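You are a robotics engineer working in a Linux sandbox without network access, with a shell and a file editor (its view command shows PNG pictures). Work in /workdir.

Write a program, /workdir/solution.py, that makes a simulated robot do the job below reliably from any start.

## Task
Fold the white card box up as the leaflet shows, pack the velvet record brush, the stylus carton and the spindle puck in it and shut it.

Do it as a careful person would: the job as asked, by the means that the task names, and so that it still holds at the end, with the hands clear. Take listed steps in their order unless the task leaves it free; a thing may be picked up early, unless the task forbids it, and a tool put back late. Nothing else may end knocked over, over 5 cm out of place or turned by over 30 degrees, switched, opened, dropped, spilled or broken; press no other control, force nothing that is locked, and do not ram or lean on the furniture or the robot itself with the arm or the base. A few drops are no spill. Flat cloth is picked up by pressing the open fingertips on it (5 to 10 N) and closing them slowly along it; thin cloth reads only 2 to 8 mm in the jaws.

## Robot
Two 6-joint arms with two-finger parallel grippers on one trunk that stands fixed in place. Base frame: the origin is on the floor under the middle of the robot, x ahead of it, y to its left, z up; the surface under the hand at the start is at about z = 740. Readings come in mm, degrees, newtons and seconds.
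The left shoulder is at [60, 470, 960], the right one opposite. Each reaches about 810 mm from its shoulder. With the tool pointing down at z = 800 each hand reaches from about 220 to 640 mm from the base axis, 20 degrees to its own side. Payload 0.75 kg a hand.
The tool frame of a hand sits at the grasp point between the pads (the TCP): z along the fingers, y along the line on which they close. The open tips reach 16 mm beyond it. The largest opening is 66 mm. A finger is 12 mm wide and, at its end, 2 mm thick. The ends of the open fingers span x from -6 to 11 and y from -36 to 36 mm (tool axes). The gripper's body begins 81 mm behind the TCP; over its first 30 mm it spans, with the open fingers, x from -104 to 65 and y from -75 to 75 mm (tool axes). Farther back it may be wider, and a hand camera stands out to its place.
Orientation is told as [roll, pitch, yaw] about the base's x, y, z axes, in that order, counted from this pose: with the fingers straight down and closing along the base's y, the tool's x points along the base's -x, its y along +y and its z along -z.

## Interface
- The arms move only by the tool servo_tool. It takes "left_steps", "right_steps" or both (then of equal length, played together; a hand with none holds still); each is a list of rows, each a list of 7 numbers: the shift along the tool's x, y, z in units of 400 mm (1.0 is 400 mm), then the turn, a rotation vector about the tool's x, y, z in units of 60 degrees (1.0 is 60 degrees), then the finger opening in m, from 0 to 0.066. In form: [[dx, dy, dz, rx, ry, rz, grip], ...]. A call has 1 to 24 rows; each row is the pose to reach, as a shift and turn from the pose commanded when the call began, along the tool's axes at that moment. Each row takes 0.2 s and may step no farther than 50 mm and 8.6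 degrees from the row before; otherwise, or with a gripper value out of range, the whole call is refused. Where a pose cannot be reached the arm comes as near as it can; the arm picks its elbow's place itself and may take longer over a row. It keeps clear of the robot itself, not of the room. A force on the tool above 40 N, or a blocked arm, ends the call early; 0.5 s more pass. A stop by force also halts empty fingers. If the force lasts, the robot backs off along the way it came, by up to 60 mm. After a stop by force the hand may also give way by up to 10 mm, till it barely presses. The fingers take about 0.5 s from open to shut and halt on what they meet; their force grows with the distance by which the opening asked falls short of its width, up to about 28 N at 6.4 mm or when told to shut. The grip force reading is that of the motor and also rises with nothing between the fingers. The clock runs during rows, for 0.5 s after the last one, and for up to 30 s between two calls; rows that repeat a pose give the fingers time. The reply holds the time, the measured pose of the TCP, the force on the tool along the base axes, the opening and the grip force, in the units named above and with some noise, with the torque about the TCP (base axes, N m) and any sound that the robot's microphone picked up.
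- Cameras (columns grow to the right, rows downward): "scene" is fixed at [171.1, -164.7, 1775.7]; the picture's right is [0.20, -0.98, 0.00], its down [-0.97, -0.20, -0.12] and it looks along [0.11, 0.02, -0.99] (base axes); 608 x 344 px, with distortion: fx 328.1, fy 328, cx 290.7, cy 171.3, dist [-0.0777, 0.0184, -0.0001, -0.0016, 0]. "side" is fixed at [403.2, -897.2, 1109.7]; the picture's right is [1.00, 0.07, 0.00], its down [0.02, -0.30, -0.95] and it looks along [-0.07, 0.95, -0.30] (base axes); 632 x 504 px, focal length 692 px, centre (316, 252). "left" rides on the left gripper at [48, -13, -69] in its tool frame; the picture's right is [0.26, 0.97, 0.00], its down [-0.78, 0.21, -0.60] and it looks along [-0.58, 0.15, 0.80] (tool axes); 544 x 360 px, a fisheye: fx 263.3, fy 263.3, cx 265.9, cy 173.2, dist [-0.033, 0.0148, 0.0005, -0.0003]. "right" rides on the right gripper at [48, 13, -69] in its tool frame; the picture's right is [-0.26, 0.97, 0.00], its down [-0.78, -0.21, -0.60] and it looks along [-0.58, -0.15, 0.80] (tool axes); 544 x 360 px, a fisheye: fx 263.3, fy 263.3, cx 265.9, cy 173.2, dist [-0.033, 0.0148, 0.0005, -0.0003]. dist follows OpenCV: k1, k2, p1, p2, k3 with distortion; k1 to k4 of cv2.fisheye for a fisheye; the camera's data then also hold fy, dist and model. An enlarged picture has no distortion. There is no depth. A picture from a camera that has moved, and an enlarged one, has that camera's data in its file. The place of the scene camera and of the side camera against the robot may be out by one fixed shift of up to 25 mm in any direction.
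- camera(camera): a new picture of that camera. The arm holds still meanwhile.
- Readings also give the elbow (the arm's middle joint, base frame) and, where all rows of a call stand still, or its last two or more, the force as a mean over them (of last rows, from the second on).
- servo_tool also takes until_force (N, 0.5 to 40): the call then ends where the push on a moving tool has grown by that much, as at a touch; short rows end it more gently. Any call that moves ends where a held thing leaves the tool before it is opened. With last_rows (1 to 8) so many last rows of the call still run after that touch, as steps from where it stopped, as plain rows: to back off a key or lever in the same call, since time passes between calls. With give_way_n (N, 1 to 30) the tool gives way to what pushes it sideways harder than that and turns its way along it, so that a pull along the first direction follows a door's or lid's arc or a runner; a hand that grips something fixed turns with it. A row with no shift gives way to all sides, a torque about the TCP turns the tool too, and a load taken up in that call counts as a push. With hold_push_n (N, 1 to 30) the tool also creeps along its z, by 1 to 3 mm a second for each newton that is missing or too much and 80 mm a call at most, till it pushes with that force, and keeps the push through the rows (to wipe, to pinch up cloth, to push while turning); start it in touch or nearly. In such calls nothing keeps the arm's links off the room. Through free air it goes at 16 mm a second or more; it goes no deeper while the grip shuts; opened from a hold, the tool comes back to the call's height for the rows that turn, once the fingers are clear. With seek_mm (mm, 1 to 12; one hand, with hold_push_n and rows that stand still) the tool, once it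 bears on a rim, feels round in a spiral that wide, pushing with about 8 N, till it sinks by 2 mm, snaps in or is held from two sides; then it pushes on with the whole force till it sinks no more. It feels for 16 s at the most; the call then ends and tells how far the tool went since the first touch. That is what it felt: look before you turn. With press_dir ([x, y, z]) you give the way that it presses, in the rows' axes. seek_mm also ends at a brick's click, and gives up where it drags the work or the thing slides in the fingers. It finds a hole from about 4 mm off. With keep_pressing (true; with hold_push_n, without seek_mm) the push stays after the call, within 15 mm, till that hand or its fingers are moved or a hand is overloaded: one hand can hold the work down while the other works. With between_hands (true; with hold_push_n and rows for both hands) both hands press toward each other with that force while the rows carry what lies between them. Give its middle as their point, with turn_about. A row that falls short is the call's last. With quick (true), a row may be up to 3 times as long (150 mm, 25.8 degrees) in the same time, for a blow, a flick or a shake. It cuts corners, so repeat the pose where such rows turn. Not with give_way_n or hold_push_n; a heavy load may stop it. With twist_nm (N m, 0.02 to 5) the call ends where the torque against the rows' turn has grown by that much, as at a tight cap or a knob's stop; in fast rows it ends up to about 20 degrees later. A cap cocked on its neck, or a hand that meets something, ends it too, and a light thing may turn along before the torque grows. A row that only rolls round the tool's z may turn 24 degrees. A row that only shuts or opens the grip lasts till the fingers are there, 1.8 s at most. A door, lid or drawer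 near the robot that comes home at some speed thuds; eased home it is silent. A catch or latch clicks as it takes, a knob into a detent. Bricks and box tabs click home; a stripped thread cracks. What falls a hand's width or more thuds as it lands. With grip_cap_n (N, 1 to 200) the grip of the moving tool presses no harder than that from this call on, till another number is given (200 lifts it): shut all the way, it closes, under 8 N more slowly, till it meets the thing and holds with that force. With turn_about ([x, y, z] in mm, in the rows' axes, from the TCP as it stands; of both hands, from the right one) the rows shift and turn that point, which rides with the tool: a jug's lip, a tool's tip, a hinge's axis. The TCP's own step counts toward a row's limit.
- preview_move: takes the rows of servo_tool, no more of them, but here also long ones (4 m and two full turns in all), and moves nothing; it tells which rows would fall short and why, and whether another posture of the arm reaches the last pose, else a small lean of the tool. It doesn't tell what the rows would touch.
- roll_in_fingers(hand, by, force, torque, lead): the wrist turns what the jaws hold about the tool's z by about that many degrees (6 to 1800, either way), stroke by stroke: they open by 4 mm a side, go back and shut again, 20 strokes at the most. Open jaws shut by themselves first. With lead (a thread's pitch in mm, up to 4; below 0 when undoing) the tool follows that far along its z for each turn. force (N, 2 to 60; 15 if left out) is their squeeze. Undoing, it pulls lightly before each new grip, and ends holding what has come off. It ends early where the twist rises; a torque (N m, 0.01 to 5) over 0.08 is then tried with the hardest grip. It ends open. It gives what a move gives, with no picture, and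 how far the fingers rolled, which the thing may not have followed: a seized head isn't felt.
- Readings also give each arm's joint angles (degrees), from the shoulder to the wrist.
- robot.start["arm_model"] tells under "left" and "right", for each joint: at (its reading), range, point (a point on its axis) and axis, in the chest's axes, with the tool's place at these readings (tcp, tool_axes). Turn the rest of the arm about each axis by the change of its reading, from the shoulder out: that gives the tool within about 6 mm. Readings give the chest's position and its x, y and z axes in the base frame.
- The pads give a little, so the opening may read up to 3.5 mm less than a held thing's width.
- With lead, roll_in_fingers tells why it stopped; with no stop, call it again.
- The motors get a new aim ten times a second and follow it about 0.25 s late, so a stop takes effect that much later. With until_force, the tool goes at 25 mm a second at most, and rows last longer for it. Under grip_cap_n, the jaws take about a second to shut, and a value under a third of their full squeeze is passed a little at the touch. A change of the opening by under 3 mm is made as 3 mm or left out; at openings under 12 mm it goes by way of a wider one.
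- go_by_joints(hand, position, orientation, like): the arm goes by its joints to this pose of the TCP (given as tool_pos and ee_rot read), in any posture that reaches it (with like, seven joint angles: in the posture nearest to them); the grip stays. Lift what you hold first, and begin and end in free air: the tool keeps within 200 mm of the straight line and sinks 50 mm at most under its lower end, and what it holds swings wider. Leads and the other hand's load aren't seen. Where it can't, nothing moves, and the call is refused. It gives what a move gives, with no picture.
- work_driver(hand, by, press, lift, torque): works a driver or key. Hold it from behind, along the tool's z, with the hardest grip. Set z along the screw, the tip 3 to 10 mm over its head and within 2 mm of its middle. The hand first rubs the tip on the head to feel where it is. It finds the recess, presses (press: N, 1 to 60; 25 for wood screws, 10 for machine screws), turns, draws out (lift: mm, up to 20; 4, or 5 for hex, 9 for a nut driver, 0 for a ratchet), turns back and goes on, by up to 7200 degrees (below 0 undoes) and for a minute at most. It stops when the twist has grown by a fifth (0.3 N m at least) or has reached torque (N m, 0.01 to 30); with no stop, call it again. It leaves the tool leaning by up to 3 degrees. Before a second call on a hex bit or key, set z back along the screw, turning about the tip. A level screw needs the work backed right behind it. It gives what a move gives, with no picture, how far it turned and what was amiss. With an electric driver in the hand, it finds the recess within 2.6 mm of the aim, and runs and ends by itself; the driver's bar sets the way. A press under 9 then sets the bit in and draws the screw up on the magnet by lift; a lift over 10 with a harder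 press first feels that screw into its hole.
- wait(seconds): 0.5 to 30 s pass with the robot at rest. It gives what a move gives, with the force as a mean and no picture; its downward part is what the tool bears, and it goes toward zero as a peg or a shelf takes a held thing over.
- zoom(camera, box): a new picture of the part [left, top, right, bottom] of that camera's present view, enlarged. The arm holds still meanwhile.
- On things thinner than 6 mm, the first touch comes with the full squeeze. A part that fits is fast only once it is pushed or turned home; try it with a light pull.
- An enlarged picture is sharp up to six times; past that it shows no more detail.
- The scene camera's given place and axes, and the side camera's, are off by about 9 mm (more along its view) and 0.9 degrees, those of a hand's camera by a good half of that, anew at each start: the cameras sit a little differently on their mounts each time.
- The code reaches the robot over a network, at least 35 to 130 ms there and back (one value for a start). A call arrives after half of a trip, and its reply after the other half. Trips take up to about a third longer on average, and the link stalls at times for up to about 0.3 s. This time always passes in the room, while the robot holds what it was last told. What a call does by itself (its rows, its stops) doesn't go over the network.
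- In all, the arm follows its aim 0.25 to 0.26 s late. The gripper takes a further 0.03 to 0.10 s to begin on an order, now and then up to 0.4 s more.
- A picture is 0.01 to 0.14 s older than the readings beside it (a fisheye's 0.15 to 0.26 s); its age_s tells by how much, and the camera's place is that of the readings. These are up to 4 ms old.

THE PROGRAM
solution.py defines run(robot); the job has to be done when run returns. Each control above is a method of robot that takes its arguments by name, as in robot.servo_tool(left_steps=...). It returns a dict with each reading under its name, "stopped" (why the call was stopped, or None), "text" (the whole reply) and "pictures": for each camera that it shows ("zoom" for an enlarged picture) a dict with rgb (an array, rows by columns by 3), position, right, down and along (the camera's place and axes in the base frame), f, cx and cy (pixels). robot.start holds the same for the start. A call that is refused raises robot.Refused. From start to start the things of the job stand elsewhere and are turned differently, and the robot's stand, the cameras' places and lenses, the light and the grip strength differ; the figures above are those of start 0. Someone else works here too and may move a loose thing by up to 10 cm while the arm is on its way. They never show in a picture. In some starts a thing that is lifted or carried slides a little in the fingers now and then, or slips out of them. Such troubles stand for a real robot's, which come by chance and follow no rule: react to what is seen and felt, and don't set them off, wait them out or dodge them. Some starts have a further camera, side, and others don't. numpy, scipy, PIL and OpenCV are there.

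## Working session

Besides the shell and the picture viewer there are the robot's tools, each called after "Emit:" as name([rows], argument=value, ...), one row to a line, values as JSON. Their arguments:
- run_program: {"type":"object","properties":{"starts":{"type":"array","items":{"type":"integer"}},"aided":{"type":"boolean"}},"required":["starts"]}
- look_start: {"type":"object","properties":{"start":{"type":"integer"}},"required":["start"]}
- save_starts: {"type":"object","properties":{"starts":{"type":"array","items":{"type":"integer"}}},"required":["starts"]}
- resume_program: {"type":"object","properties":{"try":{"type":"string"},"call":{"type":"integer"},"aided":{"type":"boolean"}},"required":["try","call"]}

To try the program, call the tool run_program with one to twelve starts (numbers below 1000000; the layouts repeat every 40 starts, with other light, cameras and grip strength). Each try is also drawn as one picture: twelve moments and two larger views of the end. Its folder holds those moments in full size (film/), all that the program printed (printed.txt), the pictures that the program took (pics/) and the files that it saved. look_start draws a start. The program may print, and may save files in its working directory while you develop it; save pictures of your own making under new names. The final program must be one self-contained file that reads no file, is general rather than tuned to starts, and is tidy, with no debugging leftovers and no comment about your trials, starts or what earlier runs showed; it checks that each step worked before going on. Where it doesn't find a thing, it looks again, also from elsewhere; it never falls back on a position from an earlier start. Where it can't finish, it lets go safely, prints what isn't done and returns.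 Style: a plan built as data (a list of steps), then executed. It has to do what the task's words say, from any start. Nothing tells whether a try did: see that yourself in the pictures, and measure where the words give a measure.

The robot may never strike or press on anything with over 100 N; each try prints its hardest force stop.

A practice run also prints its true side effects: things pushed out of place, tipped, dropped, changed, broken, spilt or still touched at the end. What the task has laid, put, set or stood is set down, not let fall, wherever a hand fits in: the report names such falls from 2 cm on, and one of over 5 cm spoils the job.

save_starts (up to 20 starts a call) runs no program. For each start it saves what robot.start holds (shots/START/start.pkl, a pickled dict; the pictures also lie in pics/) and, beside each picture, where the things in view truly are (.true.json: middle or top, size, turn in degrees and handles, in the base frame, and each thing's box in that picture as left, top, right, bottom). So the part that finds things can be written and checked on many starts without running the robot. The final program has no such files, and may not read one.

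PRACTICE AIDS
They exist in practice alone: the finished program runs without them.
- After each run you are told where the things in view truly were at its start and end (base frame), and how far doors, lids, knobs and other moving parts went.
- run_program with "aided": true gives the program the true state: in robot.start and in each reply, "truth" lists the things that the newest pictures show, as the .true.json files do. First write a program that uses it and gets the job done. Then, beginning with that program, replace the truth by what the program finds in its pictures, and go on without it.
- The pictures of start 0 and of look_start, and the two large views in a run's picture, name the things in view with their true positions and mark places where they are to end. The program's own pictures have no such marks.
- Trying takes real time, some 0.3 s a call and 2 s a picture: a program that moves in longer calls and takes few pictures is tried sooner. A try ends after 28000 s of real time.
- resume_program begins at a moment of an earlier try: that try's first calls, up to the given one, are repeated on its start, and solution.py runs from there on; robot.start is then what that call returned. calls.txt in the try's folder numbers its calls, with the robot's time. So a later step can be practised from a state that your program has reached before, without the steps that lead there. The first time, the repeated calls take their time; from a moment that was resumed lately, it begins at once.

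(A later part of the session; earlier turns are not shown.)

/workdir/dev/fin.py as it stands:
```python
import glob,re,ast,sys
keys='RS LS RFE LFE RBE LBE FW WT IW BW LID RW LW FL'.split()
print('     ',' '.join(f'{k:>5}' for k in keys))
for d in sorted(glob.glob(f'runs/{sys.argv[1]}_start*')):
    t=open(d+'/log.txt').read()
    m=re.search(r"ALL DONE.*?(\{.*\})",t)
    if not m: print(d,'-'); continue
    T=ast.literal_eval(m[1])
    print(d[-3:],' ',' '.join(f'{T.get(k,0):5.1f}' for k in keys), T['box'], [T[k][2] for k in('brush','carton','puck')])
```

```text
truly, at the end (base frame, mm): white card box middle [393.0, -3.0, 741.0], turned 4.0 degrees; velvet record brush middle [378.0, 11.0, 753.0], turned 3.0 degrees; white card box inside top [392.0, -1.0, 743.0], turned 4.0 degrees; stylus carton middle [364.0, -43.0, 752.0], turned -86.0 degrees; spindle puck middle [424.0, -39.0, 751.0], turned -115.0 degrees; patching spool middle [446.0, -740.0, 767.0], turned -90.0 degrees; white card box wall top middle [398.0, -82.0, 795.0], turned to 89.9 degrees (shut 90.0, open 0.0); white card box back wall middle [387.0, 79.0, 768.0], turned to 87.6 degrees (shut 90.0, open 0.0); white card box left front ear middle [341.0, -85.0, 768.0], turned to 89.6 degrees (shut 90.0, open 0.0); white card box left back ear middle [330.0, 71.0, 768.0], turned to 89.5 degrees (shut 90.0, open 0.0); white card box front wall middle [398.0, -85.0, 768.0], turned to 89.5 degrees (shut 90.0, open 0.0); white card box right back ear middle [444.0, 79.0, 768.0], turned to 89.5 degrees (shut 90.0, open 0.0); white card box inner wall middle [398.0, -78.0, 768.0], turned to 89.4 degrees (shut 90.0, open 0.0); white card box lid flap middle [397.0, -73.0, 772.0], turned to 87.3 degrees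 (shut 90.0, open 0.0)
truly, parts that move: white card box left side turns from 90 (shut) to 0 (open) degrees: 0 at the start, 0 to 155.7 on the way, 90 at the end; white card box back wall turns from 90 (shut) to 0 (open) degrees: -0 at the start, -0.2 to 90.6 on the way, 87.6 at the end; white card box left back ear turns from 90 (shut) to 0 (open) degrees: 0 at the start, -64 to 167.6 on the way, 89.5 at the end; white card box inner wall turns from 90 (shut) to 0 (open) degrees: -0 at the start, -0 to 111 on the way, 89.4 at the end; white card box front wall turns from 90 (shut) to 0 (open) degrees: -0 at the start, -0.1 to 90.5 on the way, 89.5 at the end; white card box left front ear turns from 90 (shut) to 0 (open) degrees: -0 at the start, -64.1 to 159.5 on the way, 89.6 at the end; white card box right side turns from 90 (shut) to 0 (open) degrees: -0 at the start, -0 to 158.4 on the way, 90.1 at the end; white card box right back ear turns from 90 (shut) to 0 (open) degrees: 0 at the start, -70.7 to 168.9 on the way, 89.5 at the end

start 640: the program ran to its end; ended at 1650 s after 679 calls; force stops 0; side effects: none; picture: runs/122_start640/film.png
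truly, at the start (base frame, mm): white card box middle [299.0, -28.0, 741.0], turned 4.0 degrees; velvet record brush middle [555.0, -328.0, 750.0], turned -96.0 degrees; white card box inside top [299.0, -26.0, 743.0], turned 4.0 degrees; stylus carton middle [414.0, -326.0, 749.0], turned -95.0 degrees; spindle puck middle [236.0, -306.0, 748.0], turned -141.0 degrees; white card box back wall middle [292.0, 80.0, 741.0], turned to -0.0 degrees (shut 90.0, open 0.0); white card box left side middle [186.0, -35.0, 741.0], turned to -0.0 degrees (shut 90.0, open 0.0); white card box right side middle [412.0, -21.0, 741.0], turned to -0.0 degrees (shut 90.0, open 0.0); white card box front wall middle [306.0, -136.0, 741.0], turned to -0.0 degrees (shut 90.0, open 0.0); white card box left back ear middle [180.0, 72.0, 741.0], turned to 0.0 degrees (shut 90.0, open 0.0); white card box right back ear middle [405.0, 86.0, 741.0], turned to 0.0 degrees (shut 90.0, open 0.0); white card box wall top middle [308.0, -166.0, 741.0], turned to -0.0 degrees (shut 90.0, open 0.0); white card box left front ear middle [193.0, -142.0, 741.0], turned to -0.0 degrees (shut 90.0, open 0.0); white card box right front ear middle [419.0, -128.0, 741.0], turned to -0.0 degrees (shut 90.0, open 0.0); white card box lid middle [286.0, 183.0, 741.0], turned to 0.0 degrees (shut 90.0, open 0.0); white card box inner wall middle [310.0, -195.0, 741.0], turned to -0.0 degrees (shut 90.0, open 0.0)
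truly, at the end (base frame, mm): white card box middle [366.0, 15.0, 741.0], turned 6.0 degrees; velvet record brush middle [362.0, 32.0, 753.0], turned 7.0 degrees; white card box inside top [366.0, 16.0, 743.0], turned 6.0 degrees; stylus carton middle [339.0, -25.0, 752.0], turned -84.0 degrees; spindle puck middle [399.0, -24.0, 751.0], turned 134.0 degrees; white card box back wall middle [357.0, 97.0, 768.0], turned to 87.6 degrees (shut 90.0, open 0.0); white card box right back ear middle [415.0, 99.0, 768.0], turned to 89.5 degrees (shut 90.0, open 0.0); white card box left back ear middle [301.0, 87.0, 768.0], turned to 89.5 degrees (shut 90.0, open 0.0); white card box wall top middle [374.0, -63.0, 794.0], turned to 90.7 degrees (shut 90.0, open 0.0); white card box left front ear middle [317.0, -69.0, 768.0], turned to 89.6 degrees (shut 90.0, open 0.0); white card box front wall middle [374.0, -67.0, 768.0], turned to 89.5 degrees (shut 90.0, open 0.0); white card box inner wall middle [374.0, -60.0, 768.0], turned to 88.5 degrees (shut 90.0, open 0.0); white card box lid flap middle [373.0, -55.0, 772.0], turned to 87.1 degrees (shut 90.0, open 0.0)
truly, parts that move: white card box back wall turns from 90 (shut) to 0 (open) degrees: -0 at the start, -0.2 to 90.6 on the way, 87.6 at the end; white card box left side turns from 90 (shut) to 0 (open) degrees: -0 at the start, -0 to 159 on the way, 90 at the end; white card box right side turns from 90 (shut) to 0 (open) degrees: -0 at the start, -0 to 158.3 on the way, 90 at the end; white card box front wall turns from 90 (shut) to 0 (open) degrees: -0 at the start, -0.1 to 90.5 on the way, 89.5 at the end; white card box left back ear turns from 90 (shut) to 0 (open) degrees: 0 at the start, -72.4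 to 165.8 on the way, 89.5 at the end; white card box right back ear turns from 90 (shut) to 0 (open) degrees: 0 at the start, -71.7 to 168.6 on the way, 89.5 at the end; white card box wall top turns from 90 (shut) to 0 (open) degrees: -0 at the start, -0.1 to 97.8 on the way, 90.7 at the end; white card box left front ear turns from 90 (shut) to 0 (open) degrees: -0 at the start, -72.4 to 158.5 on the way, 89.6 at the end

start 649: the program ran to its end; ended at 1757 s after 711 calls; force stops 0; side effects: none; picture: runs/122_start649/film.png
truly, at the start (base frame, mm): white card box middle [270.0, 11.0, 741.0], turned -1.0 degrees; velvet record brush middle [241.0, -269.0, 750.0], turned 113.0 degrees; white card box inside top [270.0, 13.0, 743.0], turned -1.0 degrees; stylus carton middle [418.0, -183.0, 749.0], turned -77.0 degrees; spindle puck middle [356.0, -360.0, 748.0], turned -156.0 degrees; white card box right side middle [383.0, 10.0, 741.0], turned to -0.0 degrees (shut 90.0, open 0.0); white card box front wall middle [268.0, -97.0, 741.0], turned to -0.0 degrees (shut 90.0, open 0.0); white card box back wall middle [271.0, 119.0, 741.0], turned to -0.0 degrees (shut 90.0, open 0.0); white card box wall top middle [268.0, -127.0, 741.0], turned to -0.0 degrees (shut 90.0, open 0.0); white card box left side middle [156.0, 13.0, 741.0], turned to -0.0 degrees (shut 90.0, open 0.0); white card box right front ear middle [381.0, -98.0, 741.0], turned to -0.0 degrees (shut 90.0, open 0.0); white card box right back ear middle [384.0, 117.0, 741.0], turned to 0.0 degrees (shut 90.0, open 0.0); white card box inner wall middle [267.0, -156.0, 741.0], turned to -0.0 degrees (shut 90.0, open 0.0); white card box left front ear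 middle [155.0, -95.0, 741.0], turned to -0.0 degrees (shut 90.0, open 0.0); white card box left back ear middle [158.0, 120.0, 741.0], turned to 0.0 degrees (shut 90.0, open 0.0); white card box lid middle [272.0, 222.0, 741.0], turned to 0.0 degrees (shut 90.0, open 0.0)
truly, at the end (base frame, mm): white card box middle [368.0, 10.0, 741.0], turned 2.0 degrees; velvet record brush middle [351.0, 28.0, 753.0], turned -177.0 degrees; white card box inside top [368.0, 12.0, 743.0], turned 2.0 degrees; stylus carton middle [337.0, -27.0, 752.0], turned -88.0 degrees; spindle puck middle [396.0, -25.0, 751.0], turned 117.0 degrees; white card box back wall middle [365.0, 93.0, 768.0], turned to 87.6 degrees (shut 90.0, open 0.0); white card box right back ear middle [422.0, 91.0, 768.0], turned to 89.5 degrees (shut 90.0, open 0.0); white card box wall top middle [371.0, -68.0, 795.0], turned to 90.0 degrees (shut 90.0, open 0.0); white card box front wall middle [371.0, -72.0, 768.0], turned to 89.5 degrees (shut 90.0, open 0.0); white card box inner wall middle [371.0, -65.0, 768.0], turned to 89.3 degrees (shut 90.0, open 0.0); white card box lid flap middle [371.0, -60.0, 772.0], turned to 87.3 degrees (shut 90.0, open 0.0); white card box right front ear middle [428.0, -66.0, 768.0], turned to 89.6 degrees (shut 90.0, open 0.0)
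truly, parts that move: white card box right side turns from 90 (shut) to 0 (open) degrees: -0 at the start, -0 to 156.1 on the way, 90 at the end; white card box front wall turns from 90 (shut) to 0 (open) degrees: -0 at the start, -0.1 to 90.5 on the way, 89.5 at the end; white card box back wall turns from 90 (shut) to 0 (open) degrees: -0 at the start, -0.3 to 90.5 on the way, 87.6 at the end; white card box wall top turns from 90 (shut) to 0 (open) degrees: -0 at the start, -0.1 to 98.1 on the way, 90 at the end; white card box left side turns from 90 (shut) to 0 (open) degrees: -0 at the start, -0 to 159.7 on the way, 90.2 at the end; white card box right front ear turns from 90 (shut) to 0 (open) degrees: -0 at the start, -66.5 to 162.5 on the way, 89.6 at the end; white card box right back ear turns from 90 (shut) to 0 (open) degrees: 0 at the start, -66.4 to 167.4 on the way, 89.5 at the end; white card box inner wall turns from 90 (shut) to 0 (open) degrees: -0 at the start, -0 to 109.9 on the way, 89.3 at the end

start 646: the program ran to its end; ended at 1641 s after 680 calls; force stops 0; side effects: none; picture: runs/122_start646/film.png
truly, at the start (base frame, mm): white card box middle [373.0, 138.0, 741.0], turned 21.0 degrees; velvet record brush middle [451.0, -194.0, 750.0], turned 78.0 degrees; white card box inside top [372.0, 140.0, 743.0], turned 21.0 degrees; stylus carton middle [275.0, -112.0, 749.0], turned 50.0 degrees; spindle puck middle [217.0, 30.0, 748.0], turned 154.0 degrees; white card box left front ear middle [307.0, -3.0, 741.0], turned to -0.0 degrees (shut 90.0, open 0.0); white card box inner wall middle [434.0, -18.0, 741.0], turned to -0.0 degrees (shut 90.0, open 0.0); white card box wall top middle [423.0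, 9.0, 741.0], turned to -0.0 degrees (shut 90.0, open 0.0); white card box back wall middle [334.0, 239.0, 741.0], turned to -0.0 degrees (shut 90.0, open 0.0); white card box front wall middle [412.0, 37.0, 741.0], turned to -0.0 degrees (shut 90.0, open 0.0); white card box right back ear middle [440.0, 279.0, 741.0], turned to 0.0 degrees (shut 90.0, open 0.0); white card box right side middle [479.0, 179.0, 741.0], turned to -0.0 degrees (shut 90.0, open 0.0); white card box lid middle [297.0, 335.0, 741.0], turned to 0.0 degrees (shut 90.0, open 0.0); white card box left back ear middle [229.0, 197.0, 741.0], turned to 0.0 degrees (shut 90.0, open 0.0); white card box right lid wing middle [391.0, 375.0, 741.0], turned to 0.0 degrees (shut 90.0, open 0.0); white card box left side middle [268.0, 97.0, 741.0], turned to -0.0 degrees (shut 90.0, open 0.0)
truly, at the end (base frame, mm): white card box middle [374.0, 6.0, 741.0], turned 3.0 degrees; velvet record brush middle [373.0, 21.0, 753.0], turned -176.0 degrees; white card box inside top [374.0, 7.0, 743.0], turned 3.0 degrees; stylus carton middle [346.0, -31.0, 752.0], turned -87.0 degrees; spindle puck middle [407.0, -32.0, 751.0], turned 64.0 degrees; patching spool middle [296.0, -690.0, 767.0], turned -90.0 degrees; notions tin middle [426.0, -670.0, 757.0], turned -90.0 degrees; box leaflet middle [660.0, 256.0, 873.0], turned -77.0 degrees; white card box back wall middle [370.0, 88.0, 768.0], turned to 87.5 degrees (shut 90.0, open 0.0); white card box left back ear middle [313.0, 81.0, 768.0], turned to 89.5 degrees (shut 90.0, open 0.0); white card box right back ear middle [427.0, 87.0, 768.0], turned to 89.5 degrees (shut 90.0, open 0.0); white card box wall top middle [378.0, -73.0, 795.0], turned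 to 89.5 degrees (shut 90.0, open 0.0); white card box left front ear middle [321.0, -76.0, 768.0], turned to 89.6 degrees (shut 90.0, open 0.0); white card box front wall middle [378.0, -76.0, 768.0], turned to 89.5 degrees (shut 90.0, open 0.0); white card box inner wall middle [378.0, -69.0, 768.0], turned to 89.7 degrees (shut 90.0, open 0.0); white card box lid flap middle [378.0, -65.0, 775.0], turned to 88.0 degrees (shut 90.0, open 0.0)
truly, parts that move: white card box left front ear turns from 90 (shut) to 0 (open) degrees: -0 at the start, -72.1 to 157.7 on the way, 89.6 at the end; white card box inner wall turns from 90 (shut) to 0 (open) degrees: -0 at the start, -0 to 110.1 on the way, 89.7 at the end; white card box wall top turns from 90 (shut) to 0 (open) degrees: -0 at the start, -0.1 to 97.4 on the way, 89.5 at the end; white card box back wall turns from 90 (shut) to 0 (open) degrees: -0 at the start, -0.1 to 90.6 on the way, 87.5 at the end; white card box front wall turns from 90 (shut) to 0 (open) degrees: -0 at the start, -0.1 to 90.5 on the way, 89.5 at the end; white card box right back ear turns from 90 (shut) to 0 (open) degrees: 0 at the start, -67.9 to 170.4 on the way, 89.5 at the end; white card box right side turns from 90 (shut) to 0 (open) degrees: -0 at the start, -0 to 157.2 on the way, 90 at the end; white card box lid turns from 90 (shut) to 0 (open) degrees: 0 at the start, -0.1 to 91.6 on the way, 91.6 at the end

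start 677: the program ran to its end; ended at 1692 s after 691 calls; force stops 0; side effects: none; picture: runs/122_start677/film.png
truly, at the start (base frame, mm): white card box middle [429.0, 188.0, 741.0], turned -3.0 degrees; velvet record brush middle [415.0, -151.0, 750.0], turned 98.0 degrees; white card box inside top [429.0, 190.0, 743.0], turned -3.0 degrees; stylus carton middle [316.0, -207.0, 749.0], turned 72.0 degrees; spindle puck middle [524.0, -184.0, 748.0], turned 10.0 degrees; white card box left front ear middle [310.0, 87.0, 741.0], turned to -0.0 degrees (shut 90.0, open 0.0); white card box left side middle [316.0, 195.0, 741.0], turned to -0.0 degrees (shut 90.0, open 0.0); white card box front wall middle [423.0, 80.0, 741.0], turned to -0.0 degrees (shut 90.0, open 0.0); white card box wall top middle [421.0, 50.0, 741.0], turned to -0.0 degrees (shut 90.0, open 0.0); white card box inner wall middle [420.0, 21.0, 741.0], turned to -0.0 degrees (shut 90.0, open 0.0); white card box left back ear middle [322.0, 302.0, 741.0], turned to 0.0 degrees (shut 90.0, open 0.0); white card box back wall middle [435.0, 296.0, 741.0], turned to -0.0 degrees (shut 90.0, open 0.0); white card box right front ear middle [536.0, 75.0, 741.0], turned to -0.0 degrees (shut 90.0, open 0.0); white card box right side middle [542.0, 182.0, 741.0], turned to -0.0 degrees (shut 90.0, open 0.0); white card box right back ear middle [548.0, 290.0, 741.0], turned to 0.0 degrees (shut 90.0, open 0.0); white card box left lid wing middle [338.0, 408.0, 741.0], turned to 0.0 degrees (shut 90.0, open 0.0)
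truly, at the end (base frame, mm): white card box middle [364.0, 11.0, 741.0], turned 4.0 degrees; velvet record brush middle [358.0, 27.0, 753.0], turned -176.0 degrees; white card box inside top [364.0, 13.0, 743.0], turned 4.0 degrees; stylus carton middle [336.0, -24.0, 752.0], turned -86.0 degrees; spindle puck middle [395.0, -27.0, 751.0], turned -75.0 degrees; patching spool middle [396.0, -740.0, 767.0], turned -90.0 degrees; white card box back wall middle [359.0, 94.0, 768.0], turned to 87.5 degrees (shut 90.0, open 0.0); white card box left back ear middle [302.0, 86.0, 768.0], turned to 89.5 degrees (shut 90.0, open 0.0); white card box wall top middle [369.0, -67.0, 795.0], turned to 89.9 degrees (shut 90.0, open 0.0); white card box right back ear middle [416.0, 93.0, 768.0], turned to 89.5 degrees (shut 90.0, open 0.0); white card box left front ear middle [313.0, -71.0, 768.0], turned to 89.6 degrees (shut 90.0, open 0.0); white card box front wall middle [370.0, -71.0, 768.0], turned to 89.5 degrees (shut 90.0, open 0.0); notions tin middle [526.0, -720.0, 757.0], turned -90.0 degrees; white card box lid flap middle [369.0, -59.0, 775.0], turned to 88.3 degrees (shut 90.0, open 0.0); white card box inner wall middle [369.0, -63.0, 768.0], turned to 89.3 degrees (shut 90.0, open 0.0); white card box right front ear middle [426.0, -63.0, 768.0], turned to 89.6 degrees (shut 90.0, open 0.0)
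truly, parts that move: white card box left front ear turns from 90 (shut) to 0 (open) degrees: -0 at the start, -64.5 to 157.8 on the way, 89.6 at the end; white card box left side turns from 90 (shut) to 0 (open) degrees: -0 at the start, -0 to 155.9 on the way, 90.1 at the end; white card box front wall turns from 90 (shut) to 0 (open) degrees: -0 at the start, -0.1 to 90.5 on the way, 89.5 at the end; white card box wall top turns from 90 (shut) to 0 (open) degrees: -0 at the start, -0.1 to 97.9 on the way, 89.9 at the end; white card box inner wall turns from 90 (shut) to 0 (open) degrees: -0 at the start, -0 to 109.8 on the way, 89.3 at the end; white card box left back ear turns from 90 (shut) to 0 (open) degrees: 0 at the start, -64.4 to 167.5 on the way, 89.5 at the end; white card box back wall turns from 90 (shut) to 0 (open) degrees: -0 at the start, -0.1 to 90.6 on the way, 87.5 at the end; white card box right front ear turns from 90 (shut) to 0 (open) degrees: -0 at the start, -64.3 to 159.3 on the way, 89.6 at the end
```

```bash
cd /workdir && cp -r src bak/src_122 && cp bak/solution_119.py solution.py && ls src && wc -l src/*.py && grep -n "While trying\|FAIL\|!!" runs/122_*/log.txt | cut -c1-220; python3 dev/fin.py 122
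```

```text
a_head.py
b_arm.py
c_box.py
d_eye.py
e_room.py
f_job.py
g_items.py
h_station.py
i_fold.py
j_lid.py
k_plan.py
    94 src/a_head.py
   405 src/b_arm.py
   156 src/c_box.py
   293 src/d_eye.py
   145 src/e_room.py
   343 src/f_job.py
   202 src/g_items.py
   178 src/h_station.py
   391 src/i_fold.py
   399 src/j_lid.py
    61 src/k_plan.py
  2667 total
runs/122_start640/log.txt:117:!! stopped stopped in row 12 (left hand): the held thing left the tool; the commanded pose is now the measured one
runs/122_start640/log.txt:118:!! stopped stopped in row 3 (left hand): the held thing left the tool; the commanded pose is now the measured one
runs/122_start640/log.txt:345:!! stopped stopped in row 6 (right hand): the held thing left the tool; the commanded pose is now the measured one
runs/122_start640/log.txt:346:!! stopped stopped in row 3 (right hand): the held thing left the tool; the commanded pose is now the measured one
runs/122_start640/log.txt:350:!! heard click, click
runs/122_start640/log.txt:427:!! stopped stopped in row 9 (left hand): the held thing left the tool; the commanded pose is now the measured one
runs/122_start640/log.txt:454:!! stopped stopped in row 8 (left hand): the held thing left the tool; the commanded pose is now the measured one
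runs/122_start646/log.txt:374:!! heard click, click
runs/122_start646/log.txt:451:!! stopped stopped in row 8 (left hand): the held thing left the tool; the commanded pose is now the measured one
runs/122_start646/log.txt:476:!! stopped stopped in row 7 (left hand): the held thing left the tool; the commanded pose is now the measured one
runs/122_start648/log.txt:104:!! stopped stopped in row 15 (left hand): the held thing left the tool; the commanded pose is now the measured one
runs/122_start648/log.txt:174:!! stopped stopped in row 15 (left hand): the held thing left the tool; the commanded pose is now the measured one
runs/122_start648/log.txt:175:!! stopped stopped in row 3 (left hand): the held thing left the tool; the commanded pose is now the measured one
runs/122_start648/log.txt:370:!! stopped stopped in row 4 (right hand): the held thing left the tool; the commanded pose is now the measured one
runs/122_start648/log.txt:376:!! heard click, click
runs/122_start648/log.txt:453:!! stopped stopped in row 8 (left hand): the held thing left the tool; the commanded pose is now the measured one
runs/122_start648/log.txt:478:!! stopped stopped in row 7 (left hand): the held thing left the tool; the commanded pose is now the measured one
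runs/122_start649/log.txt:144:!! stopped stopped in row 12 (left hand): the held thing left the tool; the commanded pose is now the measured one
runs/122_start649/log.txt:145:!! stopped stopped in row 3 (left hand): the held thing left the tool; the commanded pose is now the measured one
runs/122_start649/log.txt:146:!! stopped stopped in row 2 (left hand): the held thing left the tool; the commanded pose is now the measured one
runs/122_start649/log.txt:147:!! stopped stopped in row 3 (left hand): the held thing left the tool; the commanded pose is now the measured one
runs/122_start649/log.txt:383:!! heard click, click
runs/122_start649/log.txt:484:!! stopped stopped in row 8 (left hand): the held thing left the tool; the commanded pose is now the measured one
runs/122_start649/log.txt:485:!! stopped stopped in row 1 (left hand): the held thing left the tool; the commanded pose is now the measured one
runs/122_start649/log.txt:486:!! stopped stopped in row 1 (left hand): the held thing left the tool; the commanded pose is now the measured one
runs/122_start651/log.txt:162:!! stopped stopped in row 12 (left hand): the held thing left the tool; the commanded pose is now the measured one
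runs/122_start651/log.txt:163:!! stopped stopped in row 3 (left hand): the held thing left the tool; the commanded pose is now the measured one
runs/122_start651/log.txt:164:!! stopped stopped in row 3 (left hand): the held thing left the tool; the commanded pose is now the measured one
runs/122_start651/log.txt:380:!! heard click, click
runs/122_start651/log.txt:450:* 523 look:1233<look_down:2312 l FAIL 53/228 at [393.4   5.3   4.6] d[-0.6  6.3  1.6] WT=87(+3~0.2) IW=93(-3~0.2) BW=40(-1~0.8) LID=35(-5~1.0) RW=69(-1~5.0) FL=22(-9~3.3)
runs/122_start651/log.txt:451:While trying to fold the right wing in: the box is not seen where it should be
runs/122_start651/log.txt:465:!! stopped stopped in row 9 (left hand): the held thing left the tool; the commanded pose is now the measured one
runs/122_start651/log.txt:490:!! stopped stopped in row 9 (left hand): the held thing left the tool; the commanded pose is now the measured one
runs/122_start651/log.txt:491:!! stopped stopped in row 3 (left hand): the held thing left the tool; the commanded pose is now the measured one
runs/122_start654/log.txt:172:!! stopped stopped in row 12 (left hand): the held thing left the tool; the commanded pose is now the measured one
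runs/122_start654/log.txt:372:!! heard click, click
runs/122_start654/log.txt:440:* 503 look:1233<look_down:2312 l FAIL 55/231 at [391.8   4.7   3.9] d[ 3.8 -4.3 -1.1] WT=87(+3~0.2) IW=92(-3~0.2) BW=43(-4~0.9) LID=35(-6~1.0) RW=69(-1~5.0) FL=22(-7~3.4)
runs/122_start654/log.txt:441:While trying to fold the right wing in: the box is not seen where it should be
runs/122_start654/log.txt:454:!! stopped stopped in row 8 (left hand): the held thing left the tool; the commanded pose is now the measured one
runs/122_start654/log.txt:455:!! stopped stopped in row 2 (left hand): the held thing left the tool; the commanded pose is now the measured one
runs/122_start654/log.txt:456:!! stopped stopped in row 1 (left hand): the held thing left the tool; the commanded pose is now the measured one
runs/122_start654/log.txt:482:!! stopped stopped in row 8 (left hand): the held thing left the tool; the commanded pose is now the measured one
runs/122_start655/log.txt:56:While trying to make room for folding: the fingers have missed the velvet record brush
runs/122_start655/log.txt:160:!! stopped stopped in row 15 (left hand): the held thing left the tool; the commanded pose is now the measured one
runs/122_start655/log.txt:182:!! stopped stopped in row 12 (left hand): the held thing left the tool; the commanded pose is now the measured one
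runs/122_start655/log.txt:183:!! stopped stopped in row 3 (left hand): the held thing left the tool; the commanded pose is now the measured one
runs/122_start655/log.txt:399:!! heard click, click
runs/122_start655/log.txt:512:While trying to fold the right wing in: the box does not get to where the hands reach it
runs/122_start655/log.txt:574:While trying to fold the right wing in: the box does not get to where the hands reach it
runs/122_start655/log.txt:635:While trying to fold the right wing in: the box does not get to where the hands reach it
runs/122_start655/log.txt:695:While trying to fold the right wing in: the box does not get to where the hands reach it
runs/122_start655/log.txt:756:While trying to fold the right wing in: the box does not get to where the hands reach it
runs/122_start655/log.txt:760:* 805 look:1233<look_again:1245 l+r FAIL 204/288 at [409.9  -7.2   6.6] d[6.9 9.8 1.6] WT=87(+5~0.2) IW=93(-5~0.2) BW=38(+0~1.5) LID=40(-7~2.0) RW=44(-44~5.7) FL=9(+11~6.9)
runs/122_start655/log.txt:770:* 822 look:1233<look_again:1248 l+r FAIL 169/264 at [409.7  -8.1   6.5] d[6.7 8.9 1.5] WT=87(+5~0.2) IW=93(-5~0.2) BW=39(-0~1.6) LID=31(+1~1.9) RW=2(-2~2.3) FL=6(+14~1.2)
runs/122_start655/log.txt:771:While trying to fold the right wing in: the box is not seen where it should be
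runs/122_start655/log.txt:772:* 824 look:1233<look_again:1245 l+r FAIL 157/264 at [409.7  -8.1   6.5] d[6.7 8.9 1.5] WT=87(+5~0.2) IW=93(-5~0.2) BW=39(-0~1.6) LID=31(+1~1.9) RW=2(-2~2.3) FL=6(+14~1.2)
runs/122_start655/log.txt:839:While trying to fold the right wing in: the box does not get to where the hands reach it
runs/122_start655/log.txt:902:While trying to fold the right wing in: the box does not get to where the hands reach it
runs/122_start655/log.txt:903:#### FAILED 14
runs/122_start669/log.txt:127:!! stopped stopped in row 15 (left hand): the held thing left the tool; the commanded pose is now the measured one
runs/122_start669/log.txt:242:While trying to turn the right front ear in: the fingers have missed the spindle puck
runs/122_start669/log.txt:428:!! stopped stopped in row 22 (right hand): the force on the tool passed its limit at 40 N (the readings are from after the stop); the commanded pose is now the measured one
runs/122_start669/log.txt:430:While trying to roll the front wall over the ears: stopped in row 22 (right hand): the force on the tool passed its limit at 40 N (the readings are from after the stop); the commanded pose i
runs/122_start669/log.txt:455:!! heard click, click
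runs/122_start669/log.txt:531:!! stopped stopped in row 9 (left hand): the held thing left the tool; the commanded pose is now the measured one
runs/122_start669/log.txt:556:!! stopped stopped in row 9 (left hand): the held thing left the tool; the commanded pose is now the measured one
runs/122_start670/log.txt:497:!! heard click, click
runs/122_start670/log.txt:574:!! stopped stopped in row 8 (left hand): the held thing left the tool; the commanded pose is now the measured one
runs/122_start670/log.txt:575:!! stopped stopped in row 1 (left hand): the held thing left the tool; the commanded pose is now the measured one
runs/122_start670/log.txt:576:!! stopped stopped in row 1 (left hand): the held thing left the tool; the commanded pose is now the measured one
runs/122_start670/log.txt:577:!! stopped stopped in row 1 (left hand): the held thing left the tool; the commanded pose is now the measured one
runs/122_start670/log.txt:579:While trying to fold the right wing in: stopped in row 1 (left hand): the held thing left the tool; the commanded pose is now the measured one
runs/122_start677/log.txt:56:While trying to make room for folding: the fingers have missed the stylus carton
runs/122_start677/log.txt:373:!! heard click, click
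runs/122_start677/log.txt:472:!! stopped stopped in row 8 (left hand): the held thing left the tool; the commanded pose is now the measured one
runs/122_start677/log.txt:473:!! stopped stopped in row 1 (left hand): the held thing left the tool; the commanded pose is now the measured one
         RS    LS   RFE   LFE   RBE   LBE    FW    WT    IW    BW   LID    RW    LW    FL
640    90.0  90.0  89.6  89.6  89.5  89.5  89.5  90.7  88.5  87.6  92.7  93.1  94.7  87.1 (366, 15, 741, 6, 0) [753, 752, 751]
646    90.0  90.0  89.6  89.6  89.5  89.5  89.5  89.5  89.7  87.5  91.6  91.7  89.8  88.0 (374, 6, 741, 3, 0) [753, 752, 751]
648    90.0  90.2  89.6  89.6  89.5  89.5  89.5  90.4  88.9  87.6  92.5  88.1  91.7  87.2 (363, 17, 741, 4, 0) [753, 752, 751]
649    90.0  90.2  89.6  89.6  89.5  89.5  89.5  90.0  89.3  87.6  92.4  92.1  95.7  87.3 (368, 10, 741, 2, 0) [753, 752, 751]
651    90.1  90.0  89.6  89.6  89.5  89.5  89.5  89.9  89.4  87.6  92.4  94.4  95.6  87.3 (393, -3, 741, 4, 0) [753, 752, 751]
654    90.1  91.4  89.6  89.6  89.5  89.5  89.5  89.9  89.4  87.6  92.5  93.4  95.0  87.2 (387, 6, 741, 6, 0) [753, 752, 751]
runs/122_start655 -
669    90.0  90.0  89.6  89.6  89.5  89.5  89.5  89.6  89.6  87.6  92.5  91.3  94.7  87.2 (377, 16, 741, 7, 0) [753, 752, 751]
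670    90.1  90.0  89.6  89.6  89.5  89.5  89.5  89.8  89.4  87.6  92.6  95.1  94.0  87.2 (368, 19, 741, 10, 0) [753, 752, 751]
677    90.2  90.1  89.6  89.6  89.5  89.5  89.5  89.9  89.3  87.5  91.3  92.4  95.2  88.3 (364, 11, 741, 4, 0) [753, 752, 751]
```

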